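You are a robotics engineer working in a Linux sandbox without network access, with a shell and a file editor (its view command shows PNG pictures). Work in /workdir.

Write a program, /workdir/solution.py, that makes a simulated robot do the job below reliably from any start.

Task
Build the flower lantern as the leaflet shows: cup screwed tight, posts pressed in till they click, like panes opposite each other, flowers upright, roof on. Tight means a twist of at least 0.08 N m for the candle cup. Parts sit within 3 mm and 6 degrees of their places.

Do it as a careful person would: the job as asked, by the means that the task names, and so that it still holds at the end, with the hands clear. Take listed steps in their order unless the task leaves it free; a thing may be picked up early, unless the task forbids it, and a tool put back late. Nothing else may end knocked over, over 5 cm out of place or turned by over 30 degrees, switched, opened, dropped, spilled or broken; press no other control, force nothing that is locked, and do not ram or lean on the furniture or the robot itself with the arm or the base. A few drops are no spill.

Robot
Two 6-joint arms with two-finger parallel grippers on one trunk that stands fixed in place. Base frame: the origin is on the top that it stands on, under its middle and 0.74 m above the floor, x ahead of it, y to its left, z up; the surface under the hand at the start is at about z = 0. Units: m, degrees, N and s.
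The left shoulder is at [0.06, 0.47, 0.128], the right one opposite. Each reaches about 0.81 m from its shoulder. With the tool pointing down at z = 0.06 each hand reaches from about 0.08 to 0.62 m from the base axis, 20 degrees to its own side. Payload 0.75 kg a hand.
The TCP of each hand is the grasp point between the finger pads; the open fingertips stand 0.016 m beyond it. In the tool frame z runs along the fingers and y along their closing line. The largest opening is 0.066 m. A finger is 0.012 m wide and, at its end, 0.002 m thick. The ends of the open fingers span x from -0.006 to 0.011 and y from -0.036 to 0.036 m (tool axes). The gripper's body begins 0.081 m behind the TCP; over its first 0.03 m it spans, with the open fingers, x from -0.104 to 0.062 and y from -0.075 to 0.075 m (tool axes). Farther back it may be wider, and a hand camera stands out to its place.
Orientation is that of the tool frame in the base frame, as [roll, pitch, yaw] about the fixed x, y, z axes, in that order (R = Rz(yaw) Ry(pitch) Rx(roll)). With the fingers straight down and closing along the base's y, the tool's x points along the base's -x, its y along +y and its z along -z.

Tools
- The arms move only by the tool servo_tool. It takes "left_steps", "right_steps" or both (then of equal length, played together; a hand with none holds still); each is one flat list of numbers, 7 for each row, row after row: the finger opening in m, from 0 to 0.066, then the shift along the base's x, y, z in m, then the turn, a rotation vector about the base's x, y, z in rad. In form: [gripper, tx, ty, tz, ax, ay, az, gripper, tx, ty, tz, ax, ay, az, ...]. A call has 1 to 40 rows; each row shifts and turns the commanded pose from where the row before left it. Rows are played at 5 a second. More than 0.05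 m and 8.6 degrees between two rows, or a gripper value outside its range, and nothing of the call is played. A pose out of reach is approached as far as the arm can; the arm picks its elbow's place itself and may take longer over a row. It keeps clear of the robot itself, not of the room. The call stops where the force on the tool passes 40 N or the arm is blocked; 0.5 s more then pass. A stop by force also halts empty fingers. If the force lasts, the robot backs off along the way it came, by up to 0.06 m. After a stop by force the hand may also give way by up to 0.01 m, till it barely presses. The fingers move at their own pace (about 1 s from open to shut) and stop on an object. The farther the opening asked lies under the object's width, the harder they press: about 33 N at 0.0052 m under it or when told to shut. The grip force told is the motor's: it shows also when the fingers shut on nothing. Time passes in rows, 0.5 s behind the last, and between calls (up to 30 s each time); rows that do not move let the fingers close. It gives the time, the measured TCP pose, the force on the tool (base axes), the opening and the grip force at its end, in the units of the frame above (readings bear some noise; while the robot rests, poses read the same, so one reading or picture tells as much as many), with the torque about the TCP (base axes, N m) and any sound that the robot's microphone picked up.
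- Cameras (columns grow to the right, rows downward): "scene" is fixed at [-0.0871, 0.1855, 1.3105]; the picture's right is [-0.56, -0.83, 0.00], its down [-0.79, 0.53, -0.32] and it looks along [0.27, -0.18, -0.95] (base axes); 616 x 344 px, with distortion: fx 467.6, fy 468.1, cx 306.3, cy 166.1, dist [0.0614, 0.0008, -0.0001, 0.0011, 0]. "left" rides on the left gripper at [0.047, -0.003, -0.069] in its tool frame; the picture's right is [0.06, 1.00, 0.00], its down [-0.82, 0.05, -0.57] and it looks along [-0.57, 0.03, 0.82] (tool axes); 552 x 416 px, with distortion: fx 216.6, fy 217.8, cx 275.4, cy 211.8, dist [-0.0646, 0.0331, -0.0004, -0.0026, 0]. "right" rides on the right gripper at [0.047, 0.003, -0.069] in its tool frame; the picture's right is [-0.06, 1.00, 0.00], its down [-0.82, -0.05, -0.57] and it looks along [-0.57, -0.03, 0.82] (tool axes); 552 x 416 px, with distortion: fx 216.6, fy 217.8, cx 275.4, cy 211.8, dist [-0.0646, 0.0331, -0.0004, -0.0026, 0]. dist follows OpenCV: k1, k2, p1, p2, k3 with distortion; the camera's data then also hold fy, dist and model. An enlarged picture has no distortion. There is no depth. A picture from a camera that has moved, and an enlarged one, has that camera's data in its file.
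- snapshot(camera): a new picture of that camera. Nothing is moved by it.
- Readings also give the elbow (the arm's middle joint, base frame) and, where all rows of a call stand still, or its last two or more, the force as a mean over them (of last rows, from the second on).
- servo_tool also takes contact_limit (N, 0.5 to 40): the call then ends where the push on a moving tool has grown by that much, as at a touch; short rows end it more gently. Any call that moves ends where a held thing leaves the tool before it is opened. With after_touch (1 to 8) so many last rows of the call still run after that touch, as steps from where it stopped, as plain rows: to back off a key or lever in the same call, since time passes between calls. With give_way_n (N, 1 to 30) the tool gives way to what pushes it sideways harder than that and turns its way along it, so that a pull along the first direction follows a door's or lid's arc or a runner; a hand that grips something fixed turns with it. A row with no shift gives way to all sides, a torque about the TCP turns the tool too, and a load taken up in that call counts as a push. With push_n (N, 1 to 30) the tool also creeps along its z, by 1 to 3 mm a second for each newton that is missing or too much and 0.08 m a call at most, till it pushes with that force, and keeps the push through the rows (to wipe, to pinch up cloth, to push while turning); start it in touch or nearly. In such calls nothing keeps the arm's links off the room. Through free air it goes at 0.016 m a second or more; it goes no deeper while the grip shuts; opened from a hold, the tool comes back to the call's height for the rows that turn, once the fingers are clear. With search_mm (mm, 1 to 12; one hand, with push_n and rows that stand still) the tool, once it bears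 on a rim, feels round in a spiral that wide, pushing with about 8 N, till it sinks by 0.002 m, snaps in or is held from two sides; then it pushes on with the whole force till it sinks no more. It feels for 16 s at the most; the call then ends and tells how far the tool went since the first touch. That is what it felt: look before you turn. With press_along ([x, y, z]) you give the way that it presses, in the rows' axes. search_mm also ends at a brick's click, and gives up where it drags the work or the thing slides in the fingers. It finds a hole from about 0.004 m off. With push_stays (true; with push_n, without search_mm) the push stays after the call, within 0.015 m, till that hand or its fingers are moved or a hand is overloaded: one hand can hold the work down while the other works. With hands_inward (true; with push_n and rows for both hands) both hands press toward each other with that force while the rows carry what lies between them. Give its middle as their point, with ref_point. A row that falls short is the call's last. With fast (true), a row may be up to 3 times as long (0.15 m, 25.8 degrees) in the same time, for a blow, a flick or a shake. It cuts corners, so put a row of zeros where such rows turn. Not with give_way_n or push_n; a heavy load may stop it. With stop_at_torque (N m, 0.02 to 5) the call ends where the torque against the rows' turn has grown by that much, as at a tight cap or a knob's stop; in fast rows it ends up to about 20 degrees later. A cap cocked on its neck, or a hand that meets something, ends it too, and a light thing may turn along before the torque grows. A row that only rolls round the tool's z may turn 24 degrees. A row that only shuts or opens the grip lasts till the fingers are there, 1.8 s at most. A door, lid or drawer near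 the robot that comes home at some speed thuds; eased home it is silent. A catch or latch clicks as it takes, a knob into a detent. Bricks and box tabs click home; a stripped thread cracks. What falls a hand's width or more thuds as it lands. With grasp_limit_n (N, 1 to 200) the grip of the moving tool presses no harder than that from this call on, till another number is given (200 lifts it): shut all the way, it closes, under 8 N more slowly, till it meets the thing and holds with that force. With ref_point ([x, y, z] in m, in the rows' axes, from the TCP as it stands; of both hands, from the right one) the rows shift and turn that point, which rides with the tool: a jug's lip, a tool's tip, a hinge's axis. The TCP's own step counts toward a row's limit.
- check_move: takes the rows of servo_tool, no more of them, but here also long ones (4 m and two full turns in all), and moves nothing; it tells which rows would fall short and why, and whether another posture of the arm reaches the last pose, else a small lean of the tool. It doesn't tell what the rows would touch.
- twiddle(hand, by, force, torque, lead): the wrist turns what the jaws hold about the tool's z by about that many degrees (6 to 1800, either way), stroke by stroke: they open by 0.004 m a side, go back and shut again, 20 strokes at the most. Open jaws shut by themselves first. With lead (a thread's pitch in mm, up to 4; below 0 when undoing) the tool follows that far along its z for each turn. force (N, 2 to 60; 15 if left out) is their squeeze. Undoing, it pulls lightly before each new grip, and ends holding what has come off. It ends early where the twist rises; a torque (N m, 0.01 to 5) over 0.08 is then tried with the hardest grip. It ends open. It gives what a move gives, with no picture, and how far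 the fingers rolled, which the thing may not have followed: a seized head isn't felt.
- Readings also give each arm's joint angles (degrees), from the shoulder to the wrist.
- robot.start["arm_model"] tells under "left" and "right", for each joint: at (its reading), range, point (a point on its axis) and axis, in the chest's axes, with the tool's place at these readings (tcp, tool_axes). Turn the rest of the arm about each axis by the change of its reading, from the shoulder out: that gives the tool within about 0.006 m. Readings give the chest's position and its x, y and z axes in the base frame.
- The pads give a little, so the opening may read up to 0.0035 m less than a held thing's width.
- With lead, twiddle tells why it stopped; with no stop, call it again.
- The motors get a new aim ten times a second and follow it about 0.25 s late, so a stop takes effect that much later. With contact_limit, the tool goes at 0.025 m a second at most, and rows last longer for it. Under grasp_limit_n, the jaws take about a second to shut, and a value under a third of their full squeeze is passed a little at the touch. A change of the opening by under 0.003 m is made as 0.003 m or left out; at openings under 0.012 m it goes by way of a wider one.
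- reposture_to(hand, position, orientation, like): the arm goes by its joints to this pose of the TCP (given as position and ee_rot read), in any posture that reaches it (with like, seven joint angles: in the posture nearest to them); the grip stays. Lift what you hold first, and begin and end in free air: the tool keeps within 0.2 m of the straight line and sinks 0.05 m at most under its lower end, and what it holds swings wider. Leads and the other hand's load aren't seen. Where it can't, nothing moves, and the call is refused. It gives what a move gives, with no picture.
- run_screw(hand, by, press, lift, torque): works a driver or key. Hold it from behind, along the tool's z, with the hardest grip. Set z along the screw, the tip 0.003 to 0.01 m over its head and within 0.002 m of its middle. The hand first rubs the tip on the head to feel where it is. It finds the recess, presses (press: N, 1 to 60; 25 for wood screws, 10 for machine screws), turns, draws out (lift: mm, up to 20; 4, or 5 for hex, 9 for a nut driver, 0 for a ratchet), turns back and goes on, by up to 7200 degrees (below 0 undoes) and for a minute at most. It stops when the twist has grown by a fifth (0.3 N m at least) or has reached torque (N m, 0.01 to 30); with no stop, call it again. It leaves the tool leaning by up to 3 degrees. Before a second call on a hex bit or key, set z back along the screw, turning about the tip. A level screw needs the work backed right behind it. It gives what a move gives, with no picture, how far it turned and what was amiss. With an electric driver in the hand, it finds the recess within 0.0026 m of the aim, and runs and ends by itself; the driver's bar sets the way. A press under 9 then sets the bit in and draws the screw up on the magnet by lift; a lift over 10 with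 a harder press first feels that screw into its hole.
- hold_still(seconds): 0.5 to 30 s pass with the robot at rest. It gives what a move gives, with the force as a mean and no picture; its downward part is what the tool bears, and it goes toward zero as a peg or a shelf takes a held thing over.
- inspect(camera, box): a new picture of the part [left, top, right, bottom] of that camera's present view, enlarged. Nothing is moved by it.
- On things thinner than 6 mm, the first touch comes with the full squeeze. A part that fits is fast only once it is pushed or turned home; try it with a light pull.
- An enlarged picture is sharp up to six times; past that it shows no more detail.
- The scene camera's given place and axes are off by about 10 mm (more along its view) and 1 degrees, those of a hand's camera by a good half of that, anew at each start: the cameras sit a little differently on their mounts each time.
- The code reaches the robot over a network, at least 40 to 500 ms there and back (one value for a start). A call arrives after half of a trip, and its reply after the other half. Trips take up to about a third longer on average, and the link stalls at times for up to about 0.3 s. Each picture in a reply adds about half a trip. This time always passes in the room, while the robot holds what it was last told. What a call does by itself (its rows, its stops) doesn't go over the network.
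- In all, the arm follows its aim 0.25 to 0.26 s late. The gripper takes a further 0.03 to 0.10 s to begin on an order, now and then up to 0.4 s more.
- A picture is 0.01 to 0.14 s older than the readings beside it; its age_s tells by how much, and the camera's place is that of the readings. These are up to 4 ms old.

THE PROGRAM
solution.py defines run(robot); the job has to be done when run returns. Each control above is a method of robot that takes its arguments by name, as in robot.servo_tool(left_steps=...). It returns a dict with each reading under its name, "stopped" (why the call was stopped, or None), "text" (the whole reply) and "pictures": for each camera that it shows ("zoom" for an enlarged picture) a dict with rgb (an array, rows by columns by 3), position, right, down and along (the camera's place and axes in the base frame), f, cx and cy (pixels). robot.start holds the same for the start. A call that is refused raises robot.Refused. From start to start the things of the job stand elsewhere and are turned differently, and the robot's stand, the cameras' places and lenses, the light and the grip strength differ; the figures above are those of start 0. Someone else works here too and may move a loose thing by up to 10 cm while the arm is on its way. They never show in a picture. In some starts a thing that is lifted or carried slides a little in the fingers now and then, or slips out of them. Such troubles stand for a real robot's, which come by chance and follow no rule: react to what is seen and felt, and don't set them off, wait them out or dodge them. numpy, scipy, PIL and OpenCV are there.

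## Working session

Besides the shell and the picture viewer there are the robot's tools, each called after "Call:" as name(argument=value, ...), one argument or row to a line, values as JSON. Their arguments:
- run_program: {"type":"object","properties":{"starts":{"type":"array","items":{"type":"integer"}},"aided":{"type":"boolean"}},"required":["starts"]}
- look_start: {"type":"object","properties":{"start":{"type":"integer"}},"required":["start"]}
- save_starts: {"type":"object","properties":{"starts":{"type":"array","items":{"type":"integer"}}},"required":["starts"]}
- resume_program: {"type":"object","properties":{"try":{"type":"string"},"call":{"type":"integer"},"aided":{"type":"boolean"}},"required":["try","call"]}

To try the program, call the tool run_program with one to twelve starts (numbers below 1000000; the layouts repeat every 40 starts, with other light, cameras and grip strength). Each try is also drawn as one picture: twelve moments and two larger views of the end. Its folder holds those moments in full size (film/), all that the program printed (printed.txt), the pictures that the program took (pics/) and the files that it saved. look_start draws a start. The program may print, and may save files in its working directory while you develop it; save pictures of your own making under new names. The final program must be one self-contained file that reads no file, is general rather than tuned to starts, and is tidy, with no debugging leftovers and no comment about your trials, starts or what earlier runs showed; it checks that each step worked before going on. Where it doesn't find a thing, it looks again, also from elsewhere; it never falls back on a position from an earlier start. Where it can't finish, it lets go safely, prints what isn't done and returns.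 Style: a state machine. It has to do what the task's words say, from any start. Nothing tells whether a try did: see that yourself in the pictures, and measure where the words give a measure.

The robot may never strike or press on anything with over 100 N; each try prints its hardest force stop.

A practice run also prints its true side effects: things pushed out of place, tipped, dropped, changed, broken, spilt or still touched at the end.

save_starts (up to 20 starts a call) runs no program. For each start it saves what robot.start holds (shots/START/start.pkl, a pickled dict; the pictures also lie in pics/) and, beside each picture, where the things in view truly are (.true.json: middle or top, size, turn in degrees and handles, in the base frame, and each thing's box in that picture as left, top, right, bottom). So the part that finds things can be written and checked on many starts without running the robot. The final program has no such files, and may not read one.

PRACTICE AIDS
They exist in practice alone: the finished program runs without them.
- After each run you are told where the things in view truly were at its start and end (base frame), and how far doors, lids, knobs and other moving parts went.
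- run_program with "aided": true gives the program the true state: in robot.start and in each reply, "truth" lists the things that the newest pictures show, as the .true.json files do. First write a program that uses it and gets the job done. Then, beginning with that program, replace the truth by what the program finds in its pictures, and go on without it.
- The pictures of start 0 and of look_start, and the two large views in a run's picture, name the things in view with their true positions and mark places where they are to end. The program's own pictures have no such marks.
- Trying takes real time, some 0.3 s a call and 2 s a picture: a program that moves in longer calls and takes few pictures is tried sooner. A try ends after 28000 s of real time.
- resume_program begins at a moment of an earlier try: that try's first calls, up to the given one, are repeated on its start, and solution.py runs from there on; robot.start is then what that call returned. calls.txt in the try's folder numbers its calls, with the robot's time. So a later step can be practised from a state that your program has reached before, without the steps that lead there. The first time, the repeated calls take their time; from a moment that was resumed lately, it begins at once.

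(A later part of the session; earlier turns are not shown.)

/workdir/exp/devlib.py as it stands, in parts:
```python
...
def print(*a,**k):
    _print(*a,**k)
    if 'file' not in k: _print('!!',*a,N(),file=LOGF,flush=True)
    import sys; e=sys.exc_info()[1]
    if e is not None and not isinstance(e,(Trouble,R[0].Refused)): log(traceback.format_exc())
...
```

Call:
run_program(
  starts=[80,81,82,83,84,85,86,87,88,89,90,91],
  aided=false,
)

```text
start 80: the program ran to its end; ended at 1282 s after 820 calls; force stops 0; side effects: none; picture: runs/028_start80/film.png
truly, at the start (base frame, m): lantern plinth middle [0.296, -0.026, 0.025], turned -101.0 degrees; beeswax candle middle [0.143, 0.207, 0.019], turned 78.0 degrees; lavender pane middle [0.325, -0.19, 0.067], turned -101.0 degrees; heather pane middle [0.301, -0.313, 0.067], turned -101.0 degrees; heather pane middle [0.207, -0.167, 0.067], turned -101.0 degrees; lavender pane middle [0.183, -0.289, 0.067], turned -101.0 degrees; lantern roof middle [0.386, 0.139, 0.04], turned -101.0 degrees; candle cup middle [0.448, 0.311, 0.014], turned 148.0 degrees; grooved post middle [0.273, 0.289, 0.081], turned -101.0 degrees; grooved post middle [0.332, 0.278, 0.081], turned -101.0 degrees; grooved post middle [0.39, 0.266, 0.081], turned -101.0 degrees; grooved post middle [0.449, 0.254, 0.081], turned -101.0 degrees; flower lantern work board middle [0.296, -0.026, 0.014], turned -101.0 degrees; flower lantern leaflet middle [0.622, 0.011, 0.133], turned -90.0 degrees; purple square bead middle [0.303, 0.45, 0.024], turned -42.0 degrees; pink fluted bead middle [0.433, 0.45, 0.023], turned -90.0 degrees
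truly, at the end (base frame, m): lantern plinth middle [0.297, -0.028, 0.025], turned -102.0 degrees; beeswax candle middle [0.297, -0.028, 0.075], turned 158.0 degrees; lavender pane middle [0.343, -0.037, 0.087], turned -101.0 degrees; heather pane middle [0.287, -0.075, 0.087], turned -11.0 degrees; heather pane middle [0.307, 0.02, 0.087], turned -11.0 degrees; lavender pane middle [0.25, -0.018, 0.087], turned -102.0 degrees; lantern roof middle [0.297, -0.027, 0.175], turned -102.0 degrees; grooved post middle [0.24, -0.065, 0.089], turned -102.0 degrees; grooved post middle [0.353, 0.01, 0.089], turned -102.0 degrees; grooved post middle [0.259, 0.029, 0.089], turned -101.0 degrees; grooved post middle [0.334, -0.084, 0.089], turned -101.0 degrees; purple square bead middle [0.303, 0.45, 0.024], turned -42.0 degrees; green ball bead middle [0.293, 0.55, 0.029], turned -90.0 degrees; pink fluted bead middle [0.433, 0.45, 0.023], turned -90.0 degrees; blue cone bead middle [0.433, 0.55, 0.025], turned -90.0 degrees
The cup is in place.
The candle is in place.
The post is in place.
The post is in place.
The post is in place.
The post is in place.
The lavender pane is in place.
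The lavender pane is in place.
The heather pane is in place.
The heather pane is in place.
The roof is in place.
The lantern is built.

start 81: the program ran to its end; ended at 1379 s after 910 calls; force stops 0; side effects: none; picture: runs/028_start81/film.png
truly, at the start (base frame, m): lantern plinth middle [0.29, 0.016, 0.025], turned -95.0 degrees; beeswax candle middle [0.515, 0.277, 0.032], turned 170.0 degrees; lavender pane middle [0.337, -0.144, 0.067], turned -95.0 degrees; heather pane middle [0.327, -0.268, 0.067], turned -95.0 degrees; heather pane middle [0.217, -0.133, 0.067], turned -95.0 degrees; lavender pane middle [0.207, -0.258, 0.067], turned -95.0 degrees; lantern roof middle [0.336, 0.215, 0.04], turned -107.0 degrees; candle cup middle [0.169, 0.117, 0.024], turned 56.0 degrees; grooved post middle [0.231, 0.327, 0.081], turned -95.0 degrees; grooved post middle [0.291, 0.322, 0.081], turned -95.0 degrees; grooved post middle [0.351, 0.317, 0.081], turned -95.0 degrees; grooved post middle [0.41, 0.312, 0.081], turned -95.0 degrees; flower lantern work board middle [0.29, 0.016, 0.014], turned -95.0 degrees; flower lantern leaflet middle [0.579, -0.018, 0.133], turned -90.0 degrees; purple square bead middle [0.253, 0.45, 0.024], turned -42.0 degrees; pink fluted bead middle [0.383, 0.45, 0.023], turned -90.0 degrees
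truly, at the end (base frame, m): lantern plinth middle [0.291, 0.014, 0.025], turned -95.0 degrees; beeswax candle middle [0.291, 0.014, 0.075], turned 129.0 degrees; lavender pane middle [0.339, 0.01, 0.087], turned -95.0 degrees; heather pane middle [0.287, -0.033, 0.087], turned -5.0 degrees; heather pane middle [0.295, 0.062, 0.087], turned -5.0 degrees; lavender pane middle [0.243, 0.018, 0.087], turned -95.0 degrees; lantern roof middle [0.291, 0.014, 0.175], turned -95.0 degrees; candle cup middle [0.291, 0.014, 0.044], turned 55.0 degrees; grooved post middle [0.335, -0.038, 0.089], turned -95.0 degrees; grooved post middle [0.343, 0.058, 0.089], turned -95.0 degrees; grooved post middle [0.247, 0.066, 0.089], turned -95.0 degrees; grooved post middle [0.239, -0.03, 0.089], turned 175.0 degrees; purple square bead middle [0.253, 0.45, 0.024], turned -42.0 degrees; pink fluted bead middle [0.383, 0.45, 0.023], turned -90.0 degrees; green ball bead middle [0.243, 0.55, 0.029], turned -90.0 degrees; blue cone bead middle [0.383, 0.55, 0.025], turned -90.0 degrees
The cup is in place.
Setback in "fetch": the candle is not where it was
The candle is in place.
The post is in place.
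The post is in place.
The post is in place.
The post is in place.
The lavender pane is in place.
The lavender pane is in place.
The heather pane is in place.
The heather pane is in place.
The roof is in place.
The lantern is built.

start 82: the program ran to its end; ended at 1339 s after 855 calls; force stops 0; side effects: none; picture: runs/028_start82/film.png
truly, at the start (base frame, m): lantern plinth middle [0.335, -0.041, 0.025], turned -82.0 degrees; beeswax candle middle [0.496, 0.288, 0.019], turned 94.0 degrees; lavender pane middle [0.415, -0.186, 0.067], turned -82.0 degrees; heather pane middle [0.431, -0.31, 0.067], turned -82.0 degrees; heather pane middle [0.296, -0.202, 0.067], turned -82.0 degrees; lavender pane middle [0.312, -0.326, 0.067], turned -82.0 degrees; lantern roof middle [0.361, 0.115, 0.04], turned 100.0 degrees; candle cup middle [0.137, 0.266, 0.014], turned -107.0 degrees; grooved post middle [0.211, 0.251, 0.081], turned -82.0 degrees; grooved post middle [0.27, 0.259, 0.081], turned -82.0 degrees; grooved post middle [0.33, 0.266, 0.081], turned -82.0 degrees; grooved post middle [0.389, 0.274, 0.081], turned -82.0 degrees; flower lantern work board middle [0.335, -0.041, 0.014], turned -82.0 degrees; flower lantern leaflet middle [0.632, -0.05, 0.133], turned -90.0 degrees; purple square bead middle [0.303, 0.4, 0.024], turned -42.0 degrees; pink fluted bead middle [0.433, 0.4, 0.023], turned -90.0 degrees
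truly, at the end (base frame, m): lantern plinth middle [0.337, -0.038, 0.025], turned -83.0 degrees; beeswax candle middle [0.337, -0.039, 0.075], turned 27.0 degrees; lavender pane middle [0.384, -0.032, 0.087], turned -82.0 degrees; heather pane middle [0.331, 0.01, 0.087], turned 8.0 degrees; heather pane middle [0.343, -0.085, 0.087], turned 7.0 degrees; lavender pane middle [0.289, -0.044, 0.087], turned -83.0 degrees; lantern roof middle [0.337, -0.038, 0.175], turned 97.0 degrees; grooved post middle [0.295, -0.091, 0.089], turned -82.0 degrees; grooved post middle [0.391, -0.079, 0.089], turned -83.0 degrees; grooved post middle [0.378, 0.016, 0.089], turned -84.0 degrees; grooved post middle [0.283, 0.004, 0.089], turned -83.0 degrees; purple square bead middle [0.303, 0.4, 0.024], turned -42.0 degrees; green ball bead middle [0.293, 0.5, 0.029], turned -90.0 degrees; pink fluted bead middle [0.433, 0.4, 0.023], turned -90.0 degrees; blue cone bead middle [0.433, 0.5, 0.025], turned -90.0 degrees; candle dish middle [0.363, 0.63, 0.026], turned -90.0 degrees
The cup is in place.
The candle is in place.
The post is in place.
The post is in place.
The post is in place.
The post is in place.
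The lavender pane is in place.
The lavender pane is in place.
The heather pane is in place.
The heather pane is in place.
The roof is in place.
The lantern is built.

start 83: the program ran to its end; ended at 1500 s after 944 calls; force stops 0; side effects: none; picture: runs/028_start83/film.png
truly, at the start (base frame, m): lantern plinth middle [0.313, 0.0, 0.025], turned -90.0 degrees; beeswax candle middle [0.02, 0.201, 0.032], turned 42.0 degrees; lavender pane middle [0.373, -0.155, 0.067], turned -90.0 degrees; heather pane middle [0.373, -0.28, 0.067], turned -90.0 degrees; heather pane middle [0.253, -0.155, 0.067], turned -90.0 degrees; lavender pane middle [0.253, -0.28, 0.067], turned -90.0 degrees; lantern roof middle [0.368, 0.18, 0.04], turned -90.0 degrees; candle cup middle [0.226, 0.151, 0.024], turned -144.0 degrees; grooved post middle [0.228, 0.305, 0.081], turned -90.0 degrees; grooved post middle [0.288, 0.305, 0.081], turned -90.0 degrees; grooved post middle [0.348, 0.305, 0.081], turned -90.0 degrees; grooved post middle [0.408, 0.305, 0.081], turned -90.0 degrees; flower lantern work board middle [0.313, 0.0, 0.014], turned -90.0 degrees; flower lantern leaflet middle [0.566, 0.017, 0.133], turned -90.0 degrees; purple square bead middle [0.253, 0.45, 0.024], turned -42.0 degrees; pink fluted bead middle [0.383, 0.45, 0.023], turned -90.0 degrees
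truly, at the end (base frame, m): lantern plinth middle [0.313, 0.0, 0.025], turned -90.0 degrees; beeswax candle middle [0.313, -0.001, 0.075], turned 72.0 degrees; lavender pane middle [0.265, 0.0, 0.087], turned -90.0 degrees; heather pane middle [0.313, -0.048, 0.087], turned 0.0 degrees; heather pane middle [0.313, 0.048, 0.087], turned 0.0 degrees; lavender pane middle [0.361, 0.0, 0.087], turned -90.0 degrees; lantern roof middle [0.313, 0.0, 0.175], turned -90.0 degrees; candle cup middle [0.313, 0.0, 0.044], turned -140.0 degrees; grooved post middle [0.265, -0.048, 0.089], turned -91.0 degrees; grooved post middle [0.361, -0.048, 0.089], turned -91.0 degrees; grooved post middle [0.361, 0.048, 0.089], turned -91.0 degrees; grooved post middle [0.265, 0.048, 0.089], turned -91.0 degrees; purple square bead middle [0.253, 0.45, 0.024], turned -42.0 degrees; pink fluted bead middle [0.383, 0.45, 0.023], turned -90.0 degrees; green ball bead middle [0.243, 0.55, 0.029], turned -90.0 degrees; blue cone bead middle [0.383, 0.55, 0.025], turned -90.0 degrees
The cup is in place.
The candle is in place.
The post is in place.
The post is in place.
The post is in place.
The post is in place.
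The lavender pane is in place.
The lavender pane is in place.
The heather pane is in place.
The heather pane is in place.
Setback in "fetch": stopped in row 5 (left hand): the held thing left the tool; the commanded pose is now the measured one
The roof is in place.
The lantern is built.

start 84: the program ran to its end; ended at 1507 s after 928 calls; force stops 0; side effects: none; picture: runs/028_start84/film.png
truly, at the start (base frame, m): lantern plinth middle [0.351, 0.041, 0.025], turned -92.0 degrees; beeswax candle middle [0.359, 0.446, 0.019], turned -2.0 degrees; lavender pane middle [0.405, -0.115, 0.067], turned -92.0 degrees; heather pane middle [0.401, -0.24, 0.067], turned -92.0 degrees; heather pane middle [0.286, -0.112, 0.067], turned -92.0 degrees; lavender pane middle [0.282, -0.236, 0.067], turned -92.0 degrees; lantern roof middle [0.411, 0.22, 0.04], turned -92.0 degrees; candle cup middle [0.236, 0.211, 0.024], turned 119.0 degrees; grooved post middle [0.275, 0.349, 0.081], turned -92.0 degrees; grooved post middle [0.335, 0.347, 0.081], turned -92.0 degrees; grooved post middle [0.395, 0.345, 0.081], turned -92.0 degrees; grooved post middle [0.455, 0.343, 0.081], turned -92.0 degrees; flower lantern work board middle [0.351, 0.041, 0.014], turned -92.0 degrees; flower lantern leaflet middle [0.626, 0.086, 0.133], turned -92.0 degrees; purple square bead middle [0.303, 0.55, 0.024], turned -42.0 degrees; pink fluted bead middle [0.433, 0.55, 0.023], turned -90.0 degrees
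truly, at the end (base frame, m): lantern plinth middle [0.351, 0.041, 0.025], turned -93.0 degrees; beeswax candle middle [0.352, 0.041, 0.075], turned -110.0 degrees; lavender pane middle [0.303, 0.043, 0.087], turned -93.0 degrees; heather pane middle [0.35, -0.007, 0.087], turned -3.0 degrees; heather pane middle [0.354, 0.089, 0.087], turned -3.0 degrees; lavender pane middle [0.399, 0.039, 0.087], turned -93.0 degrees; lantern roof middle [0.351, 0.041, 0.175], turned -92.0 degrees; candle cup middle [0.351, 0.041, 0.044], turned 114.0 degrees; grooved post middle [0.402, 0.087, 0.089], turned -93.0 degrees; grooved post middle [0.397, -0.009, 0.089], turned -93.0 degrees; grooved post middle [0.306, 0.091, 0.089], turned -93.0 degrees; grooved post middle [0.301, -0.005, 0.089], turned 177.0 degrees; pink fluted bead middle [0.433, 0.55, 0.023], turned -90.0 degrees
The cup is in place.
The candle is in place.
The post is in place.
The post is in place.
The post is in place.
The post is in place.
The lavender pane is in place.
The lavender pane is in place.
The heather pane is in place.
The heather pane is in place.
The roof is in place.
The lantern is built.

start 85: the program ran to its end; ended at 1436 s after 910 calls; force stops 0; side effects: none; picture: runs/028_start85/film.png
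truly, at the start (base frame, m): lantern plinth middle [0.313, 0.0, 0.025], turned -90.0 degrees; beeswax candle middle [0.507, 0.24, 0.032], turned 97.0 degrees; lavender pane middle [0.373, -0.155, 0.067], turned -90.0 degrees; heather pane middle [0.373, -0.28, 0.067], turned -90.0 degrees; heather pane middle [0.253, -0.155, 0.067], turned -90.0 degrees; lavender pane middle [0.253, -0.28, 0.067], turned -90.0 degrees; lantern roof middle [0.368, 0.18, 0.04], turned -90.0 degrees; candle cup middle [0.13, 0.15, 0.013], turned 117.0 degrees; grooved post middle [0.228, 0.305, 0.081], turned -90.0 degrees; grooved post middle [0.288, 0.305, 0.081], turned -90.0 degrees; grooved post middle [0.348, 0.305, 0.081], turned -90.0 degrees; grooved post middle [0.408, 0.305, 0.081], turned -90.0 degrees; flower lantern work board middle [0.313, 0.0, 0.014], turned -90.0 degrees; flower lantern leaflet middle [0.576, -0.017, 0.133], turned -92.0 degrees; purple square bead middle [0.253, 0.45, 0.024], turned -42.0 degrees; pink fluted bead middle [0.383, 0.45, 0.023], turned -90.0 degrees
truly, at the end (base frame, m): lantern plinth middle [0.313, 0.0, 0.025], turned -91.0 degrees; beeswax candle middle [0.313, 0.0, 0.075], turned 68.0 degrees; lavender pane middle [0.361, 0.0, 0.087], turned -91.0 degrees; heather pane middle [0.312, -0.048, 0.087], turned -1.0 degrees; heather pane middle [0.314, 0.048, 0.087], turned -1.0 degrees; lavender pane middle [0.265, 0.001, 0.087], turned -91.0 degrees; lantern roof middle [0.313, 0.0, 0.175], turned -91.0 degrees; candle cup middle [0.313, 0.0, 0.044], turned 133.0 degrees; grooved post middle [0.264, -0.047, 0.089], turned -91.0 degrees; grooved post middle [0.36, -0.049, 0.089], turned -91.0 degrees; grooved post middle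 [0.361, 0.047, 0.089], turned -91.0 degrees; grooved post middle [0.265, 0.049, 0.089], turned -91.0 degrees; purple square bead middle [0.253, 0.45, 0.024], turned -42.0 degrees; pink fluted bead middle [0.383, 0.45, 0.023], turned -90.0 degrees; green ball bead middle [0.243, 0.55, 0.029], turned -90.0 degrees; blue cone bead middle [0.383, 0.55, 0.025], turned -90.0 degrees
The cup is in place.
The candle is in place.
The post is in place.
The post is in place.
The post is in place.
The post is in place.
The lavender pane is in place.
The lavender pane is in place.
The heather pane is in place.
The heather pane is in place.
The roof is in place.
The lantern is built.

start 86: the program ran to its end; ended at 1491 s after 986 calls; force stops 0; side effects: none; picture: runs/028_start86/film.png
truly, at the start (base frame, m): lantern plinth middle [0.357, -0.102, 0.025], turned -94.0 degrees; beeswax candle middle [0.17, 0.037, 0.019], turned -95.0 degrees; lavender pane middle [0.407, -0.26, 0.067], turned -94.0 degrees; heather pane middle [0.398, -0.385, 0.067], turned -94.0 degrees; heather pane middle [0.287, -0.252, 0.067], turned -94.0 degrees; lavender pane middle [0.278, -0.377, 0.067], turned -94.0 degrees; lantern roof middle [0.424, 0.074, 0.04], turned -94.0 degrees; candle cup middle [0.466, 0.25, 0.014], turned -25.0 degrees; grooved post middle [0.293, 0.208, 0.081], turned -94.0 degrees; grooved post middle [0.353, 0.204, 0.081], turned -94.0 degrees; grooved post middle [0.413, 0.2, 0.081], turned -94.0 degrees; grooved post middle [0.473, 0.196, 0.081], turned -94.0 degrees; flower lantern work board middle [0.357, -0.102, 0.014], turned -94.0 degrees; flower lantern leaflet middle [0.632, -0.1, 0.133], turned -90.0 degrees; purple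 square bead middle [0.303, 0.35, 0.024], turned -42.0 degrees; pink fluted bead middle [0.433, 0.35, 0.023], turned -90.0 degrees
truly, at the end (base frame, m): lantern plinth middle [0.36, -0.101, 0.025], turned -94.0 degrees; lavender pane middle [0.408, -0.104, 0.087], turned -94.0 degrees; heather pane middle [0.364, -0.053, 0.087], turned -4.0 degrees; heather pane middle [0.357, -0.149, 0.087], turned -4.0 degrees; lavender pane middle [0.312, -0.098, 0.087], turned -94.0 degrees; lantern roof middle [0.361, -0.101, 0.175], turned -94.0 degrees; grooved post middle [0.405, -0.152, 0.089], turned 177.0 degrees; grooved post middle [0.411, -0.057, 0.089], turned -94.0 degrees; grooved post middle [0.316, -0.05, 0.089], turned -94.0 degrees; grooved post middle [0.309, -0.146, 0.089], turned -94.0 degrees; purple square bead middle [0.303, 0.35, 0.024], turned -42.0 degrees; green ball bead middle [0.293, 0.45, 0.029], turned -90.0 degrees; pink fluted bead middle [0.433, 0.35, 0.023], turned -90.0 degrees; blue cone bead middle [0.433, 0.45, 0.025], turned -90.0 degrees; candle dish middle [0.363, 0.58, 0.026], turned -90.0 degrees; stacking candle work board middle [0.363, 0.58, 0.017], turned -90.0 degrees
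The cup is in place.
The candle is in place.
The post is in place.
The post is in place.
The post is in place.
The post is in place.
The lavender pane is in place.
The lavender pane is in place.
The heather pane is in place.
The heather pane is in place.
The roof is in place.
The lantern is built.

start 87: the program ran to its end; ended at 1758 s after 928 calls; force stops 0; side effects: none; picture: runs/028_start87/film.png
truly, at the start (base frame, m): lantern plinth middle [0.363, -0.05, 0.025], turned -90.0 degrees; beeswax candle middle [0.155, 0.188, 0.032], turned -97.0 degrees; lavender pane middle [0.423, -0.205, 0.067], turned -90.0 degrees; heather pane middle [0.423, -0.33, 0.067], turned -90.0 degrees; heather pane middle [0.303, -0.205, 0.067], turned -90.0 degrees; lavender pane middle [0.303, -0.33, 0.067], turned -90.0 degrees; lantern roof middle [0.395, 0.156, 0.04], turned -178.0 degrees; candle cup middle [0.245, 0.025, 0.024], turned 77.0 degrees; grooved post middle [0.278, 0.255, 0.081], turned -90.0 degrees; grooved post middle [0.338, 0.255, 0.081], turned -90.0 degrees; grooved post middle [0.398, 0.255, 0.081], turned -90.0 degrees; grooved post middle [0.458, 0.255, 0.081], turned -90.0 degrees; flower lantern work board middle [0.363, -0.05, 0.014], turned -90.0 degrees; flower lantern leaflet middle [0.622, -0.119, 0.133], turned -92.0 degrees; purple square bead middle [0.303, 0.4, 0.024], turned -42.0 degrees; pink fluted bead middle [0.433, 0.4, 0.023], turned -90.0 degrees
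truly, at the end (base frame, m): lantern plinth middle [0.365, -0.048, 0.025], turned -90.0 degrees; beeswax candle middle [0.365, -0.048, 0.075], turned -84.0 degrees; lavender pane middle [0.413, -0.048, 0.087], turned -90.0 degrees; heather pane middle [0.365, 0.0, 0.087], turned -1.0 degrees; heather pane middle [0.364, -0.095, 0.087], turned 0.0 degrees; lavender pane middle [0.316, -0.048, 0.087], turned -90.0 degrees; lantern roof middle [0.365, -0.048, 0.175], turned -90.0 degrees; candle cup middle [0.365, -0.048, 0.044], turned 42.0 degrees; grooved post middle [0.412, -0.096, 0.089], turned -91.0 degrees; grooved post middle [0.316, -0.095, 0.089], turned -91.0 degrees; grooved post middle [0.413, 0.0, 0.089], turned -91.0 degrees; grooved post middle [0.317, 0.001, 0.089], turned -91.0 degrees; purple square bead middle [0.303, 0.4, 0.024], turned -42.0 degrees; green ball bead middle [0.293, 0.5, 0.029], turned -90.0 degrees; pink fluted bead middle [0.433, 0.4, 0.023], turned -90.0 degrees; blue cone bead middle [0.433, 0.5, 0.025], turned -90.0 degrees
The cup is in place.
The candle is in place.
The post is in place.
The post is in place.
The post is in place.
The post is in place.
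The lavender pane is in place.
The lavender pane is in place.
The heather pane is in place.
The heather pane is in place.
The roof is in place.
The lantern is built.

start 88: the program ran to its end; ended at 1438 s after 910 calls; force stops 0; side effects: none; picture: runs/028_start88/film.png
truly, at the start (base frame, m): lantern plinth middle [0.325, 0.053, 0.025], turned -81.0 degrees; beeswax candle middle [0.165, 0.28, 0.043], turned -142.0 degrees; lavender pane middle [0.409, -0.09, 0.067], turned -81.0 degrees; heather pane middle [0.429, -0.213, 0.067], turned -81.0 degrees; heather pane middle [0.291, -0.109, 0.067], turned -81.0 degrees; lavender pane middle [0.311, -0.233, 0.067], turned -81.0 degrees; lantern roof middle [0.351, 0.24, 0.04], turned -81.0 degrees; candle cup middle [0.149, 0.197, 0.019], turned 108.0 degrees; grooved post middle [0.192, 0.341, 0.081], turned -81.0 degrees; grooved post middle [0.251, 0.35, 0.081], turned -81.0 degrees; grooved post middle [0.311, 0.36, 0.081], turned -81.0 degrees; grooved post middle [0.37, 0.37, 0.081], turned -81.0 degrees; flower lantern work board middle [0.325, 0.053, 0.014], turned -81.0 degrees; pink fluted bead middle [0.433, 0.5, 0.023], turned -90.0 degrees; purple square bead middle [0.303, 0.5, 0.024], turned -42.0 degrees; flower lantern leaflet middle [0.632, 0.05, 0.133], turned -90.0 degrees
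truly, at the end (base frame, m): lantern plinth middle [0.327, 0.05, 0.025], turned -81.0 degrees; beeswax candle middle [0.328, 0.05, 0.075], turned -132.0 degrees; lavender pane middle [0.375, 0.058, 0.087], turned -81.0 degrees; heather pane middle [0.335, 0.003, 0.087], turned 9.0 degrees; heather pane middle [0.32, 0.098, 0.087], turned 9.0 degrees; lavender pane middle [0.28, 0.043, 0.087], turned -81.0 degrees; lantern roof middle [0.327, 0.05, 0.175], turned -81.0 degrees; candle cup middle [0.327, 0.05, 0.044], turned -172.0 degrees; grooved post middle [0.287, -0.005, 0.089], turned -81.0 degrees; grooved post middle [0.382, 0.01, 0.089], turned -81.0 degrees; grooved post middle [0.367, 0.105, 0.089], turned -82.0 degrees; grooved post middle [0.272, 0.09, 0.089], turned -81.0 degrees; purple square bead middle [0.303, 0.5, 0.024], turned -42.0 degrees; green ball bead middle [0.293, 0.6, 0.029], turned -90.0 degrees; pink fluted bead middle [0.433, 0.5, 0.023], turned -90.0 degrees; blue cone bead middle [0.433, 0.6, 0.025], turned -90.0 degrees
The cup is in place.
The candle is in place.
The post is in place.
The post is in place.
The post is in place.
The post is in place.
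The lavender pane is in place.
The lavender pane is in place.
The heather pane is in place.
The heather pane is in place.
The roof is in place.
The lantern is built.

start 89: the program ran to its end; ended at 1651 s after 1155 calls; force stops 0; side effects: none; picture: runs/028_start89/film.png
truly, at the start (base frame, m): lantern plinth middle [0.316, -0.117, 0.025], turned -90.0 degrees; beeswax candle middle [0.113, 0.03, 0.019], turned -89.0 degrees; lavender pane middle [0.377, -0.272, 0.067], turned -90.0 degrees; heather pane middle [0.378, -0.397, 0.067], turned -90.0 degrees; heather pane middle [0.257, -0.272, 0.067], turned -90.0 degrees; lavender pane middle [0.258, -0.397, 0.067], turned -90.0 degrees; lantern roof middle [0.365, 0.071, 0.04], turned 47.0 degrees; candle cup middle [0.138, 0.193, 0.013], turned 105.0 degrees; grooved post middle [0.23, 0.187, 0.081], turned -90.0 degrees; grooved post middle [0.29, 0.188, 0.081], turned -90.0 degrees; grooved post middle [0.35, 0.188, 0.081], turned -90.0 degrees; grooved post middle [0.41, 0.188, 0.081], turned -90.0 degrees; flower lantern work board middle [0.316, -0.117, 0.014], turned -90.0 degrees; flower lantern leaflet middle [0.582, -0.1, 0.133], turned -90.0 degrees; purple square bead middle [0.253, 0.35, 0.024], turned -42.0 degrees; pink fluted bead middle [0.383, 0.35, 0.023], turned -90.0 degrees
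truly, at the end (base frame, m): lantern plinth middle [0.319, -0.116, 0.025], turned -90.0 degrees; lavender pane middle [0.366, -0.117, 0.087], turned -90.0 degrees; heather pane middle [0.319, -0.068, 0.087], turned 0.0 degrees; heather pane middle [0.319, -0.164, 0.087], turned 0.0 degrees; lavender pane middle [0.27, -0.115, 0.087], turned -90.0 degrees; lantern roof middle [0.319, -0.116, 0.175], turned 90.0 degrees; grooved post middle [0.366, -0.164, 0.089], turned -91.0 degrees; grooved post middle [0.27, -0.164, 0.089], turned -91.0 degrees; grooved post middle [0.367, -0.068, 0.089], turned -90.0 degrees; grooved post middle [0.271, -0.068, 0.089], turned -91.0 degrees; purple square bead middle [0.253, 0.35, 0.024], turned -42.0 degrees; green ball bead middle [0.243, 0.45, 0.029], turned -90.0 degrees; pink fluted bead middle [0.383, 0.35, 0.023], turned -90.0 degrees; blue cone bead middle [0.383, 0.45, 0.025], turned -90.0 degrees; candle dish middle [0.313, 0.58, 0.026], turned -90.0 degrees; stacking candle work board middle [0.313, 0.58, 0.017], turned -90.0 degrees
The cup is in place.
The candle is in place.
Setback in "insert": the post does not go into its place
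Setback in "insert": the post does not go into its place
The post is in place.
The post is in place.
The post is in place.
The post is in place.
The lavender pane is in place.
The lavender pane is in place.
The heather pane is in place.
The heather pane is in place.
The roof is in place.
The lantern is built.

start 90: the program ran to its end; ended at 1495 s after 869 calls; force stops 0; side effects: none; picture: runs/028_start90/film.png
truly, at the start (base frame, m): lantern plinth middle [0.294, -0.063, 0.025], turned -87.0 degrees; beeswax candle middle [0.187, 0.034, 0.043], turned -68.0 degrees; lavender pane middle [0.361, -0.215, 0.067], turned -87.0 degrees; heather pane middle [0.367, -0.34, 0.067], turned -87.0 degrees; heather pane middle [0.241, -0.221, 0.067], turned -87.0 degrees; lavender pane middle [0.247, -0.346, 0.067], turned -87.0 degrees; lantern roof middle [0.349, 0.124, 0.04], turned -74.0 degrees; candle cup middle [0.199, 0.296, 0.013], turned -179.0 degrees; grooved post middle [0.194, 0.238, 0.081], turned -87.0 degrees; grooved post middle [0.254, 0.24, 0.081], turned -87.0 degrees; grooved post middle [0.314, 0.243, 0.081], turned -87.0 degrees; grooved post middle [0.374, 0.246, 0.081], turned -87.0 degrees; flower lantern work board middle [0.294, -0.063, 0.014], turned -87.0 degrees; flower lantern leaflet middle [0.615, -0.025, 0.133], turned -87.0 degrees; purple square bead middle [0.303, 0.4, 0.024], turned -42.0 degrees; pink fluted bead middle [0.433, 0.4, 0.023], turned -90.0 degrees
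truly, at the end (base frame, m): lantern plinth middle [0.295, -0.06, 0.025], turned -88.0 degrees; beeswax candle middle [0.295, -0.06, 0.075], turned -80.0 degrees; lavender pane middle [0.343, -0.057, 0.087], turned -88.0 degrees; heather pane middle [0.293, -0.012, 0.087], turned 2.0 degrees; heather pane middle [0.298, -0.107, 0.087], turned 2.0 degrees; lavender pane middle [0.247, -0.062, 0.087], turned -88.0 degrees; lantern roof middle [0.296, -0.06, 0.175], turned -88.0 degrees; candle cup middle [0.295, -0.06, 0.044], turned 109.0 degrees; grooved post middle [0.249, -0.11, 0.089], turned -88.0 degrees; grooved post middle [0.345, -0.106, 0.089], turned -88.0 degrees; grooved post middle [0.341, -0.01, 0.089], turned -87.0 degrees; grooved post middle [0.245, -0.014, 0.089], turned -88.0 degrees; purple square bead middle [0.303, 0.4, 0.024], turned -42.0 degrees; green ball bead middle [0.293, 0.5, 0.029], turned -90.0 degrees; pink fluted bead middle [0.433, 0.4, 0.023], turned -90.0 degrees; blue cone bead middle [0.433, 0.5, 0.025], turned -90.0 degrees
The cup is in place.
The candle is in place.
The post is in place.
The post is in place.
The post is in place.
The post is in place.
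The lavender pane is in place.
The lavender pane is in place.
The heather pane is in place.
The heather pane is in place.
The roof is in place.
The lantern is built.

start 91: the program ran to its end; ended at 1806 s after 960 calls; force stops 0; side effects: none; picture: runs/028_start91/film.png
truly, at the start (base frame, m): lantern plinth middle [0.368, -0.083, 0.025], turned -90.0 degrees; beeswax candle middle [0.237, 0.123, 0.043], turned -174.0 degrees; lavender pane middle [0.428, -0.238, 0.067], turned -90.0 degrees; heather pane middle [0.428, -0.363, 0.067], turned -90.0 degrees; heather pane middle [0.308, -0.239, 0.067], turned -90.0 degrees; lavender pane middle [0.308, -0.364, 0.067], turned -90.0 degrees; lantern roof middle [0.409, 0.111, 0.04], turned 71.0 degrees; candle cup middle [0.191, 0.225, 0.013], turned -169.0 degrees; grooved post middle [0.282, 0.221, 0.081], turned -90.0 degrees; grooved post middle [0.342, 0.221, 0.081], turned -90.0 degrees; grooved post middle [0.402, 0.222, 0.081], turned -90.0 degrees; grooved post middle [0.462, 0.222, 0.081], turned -90.0 degrees; flower lantern work board middle [0.368, -0.083, 0.014], turned -90.0 degrees; flower lantern leaflet middle [0.632, -0.1, 0.133], turned -90.0 degrees; purple square bead middle [0.303, 0.35, 0.024], turned -42.0 degrees; pink fluted bead middle [0.433, 0.35, 0.023], turned -90.0 degrees
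truly, at the end (base frame, m): lantern plinth middle [0.371, -0.079, 0.025], turned -90.0 degrees; lavender pane middle [0.419, -0.079, 0.087], turned -90.0 degrees; heather pane middle [0.371, -0.031, 0.087], turned 0.0 degrees; heather pane middle [0.371, -0.127, 0.087], turned 0.0 degrees; lavender pane middle [0.323, -0.079, 0.087], turned -90.0 degrees; lantern roof middle [0.371, -0.079, 0.175], turned 90.0 degrees; grooved post middle [0.323, -0.127, 0.089], turned -90.0 degrees; grooved post middle [0.419, -0.031, 0.089], turned -90.0 degrees; grooved post middle [0.323, -0.031, 0.089], turned -91.0 degrees; grooved post middle [0.419, -0.127, 0.089], turned -90.0 degrees; purple square bead middle [0.303, 0.35, 0.024], turned -42.0 degrees; green ball bead middle [0.293, 0.45, 0.029], turned -90.0 degrees; pink fluted bead middle [0.433, 0.35, 0.023], turned -90.0 degrees; candle dish middle [0.363, 0.58, 0.026], turned -90.0 degrees; stacking candle work board middle [0.363, 0.58, 0.017], turned -90.0 degrees
The cup is in place.
The candle is in place.
The post is in place.
The post is in place.
The post is in place.
The post is in place.
The lavender pane is in place.
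The lavender pane is in place.
The heather pane is in place.
The heather pane is in place.
The roof is in place.
The lantern is built.
```

```bash
cd /workdir; cat > tmp/ends2.py <<'EOF'
import sys,glob,cv2,numpy as np,json
ims=[]
for d in sorted(glob.glob(f'/workdir/runs/{sys.argv[1]}_start*'),key=lambda d:int(d.split('start')[-1])):
    fs=sorted(glob.glob(d+'/pics/*.png'),key=lambda f:int(f.split('/')[-1].split('_')[0]))
    fs=[f for f in fs if 'zoom' not in f]
    def wax(f):
        h=cv2.cvtColor(cv2.imread(f),cv2.COLOR_BGR2HSV); return ((h[...,0]>15)&(h[...,0]<30)&(h[...,1]>160)&(h[...,2]>90)).sum()
    for f in (max(fs[-12:-5],key=wax),fs[-1]):
        im=cv2.resize(cv2.imread(f)[:300,76:476],(300,225),interpolation=cv2.INTER_AREA)
        im=((im/255.)**0.8*255).astype(np.uint8)
        cv2.putText(im,d.split('_')[-1],(4,216),0,0.5,(0,255,255),2); ims.append(im)
while len(ims)%6: ims.append(ims[0]*0)
cv2.imwrite('/workdir/tmp/m.png',np.vstack([np.hstack(ims[i:i+6]) for i in range(0,len(ims),6)]))
EOF
python tmp/ends2.py 028; python - <<'EOF'
import glob,cv2,numpy as np,json
d='runs/028_start89'
fs=sorted(glob.glob(d+'/pics/*.png'),key=lambda f:int(f.split('/')[-1].split('_')[0]))
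calls=[l.split() for l in open(d+'/calls.txt')]
shots=[c for c in calls if c[3] in('snapshot','inspect')]
fs=[f for f in fs if not f.split('/')[-1].startswith('000_')]
sel=[(f,c) for f,c in zip(fs,shots) if 660<float(c[1])<1000 and 'zoom' in f]
print(len(sel))
ims=[]
for f,c in sel[:40]:
    im=cv2.resize(cv2.imread(f),(240,181),interpolation=cv2.INTER_AREA)
    im=((im/255.)**0.7*255).astype(np.uint8)
    cv2.putText(im,'#%s %ss'%(c[0],c[1]),(4,16),0,0.5,(0,255,255),2); ims.append(im)
while len(ims)%8: ims.append(ims[0]*0)
cv2.imwrite('tmp/m2.png',np.vstack([np.hstack(ims[i:i+8]) for i in range(0,len(ims),8)]))
EOF
```

```text
25
```

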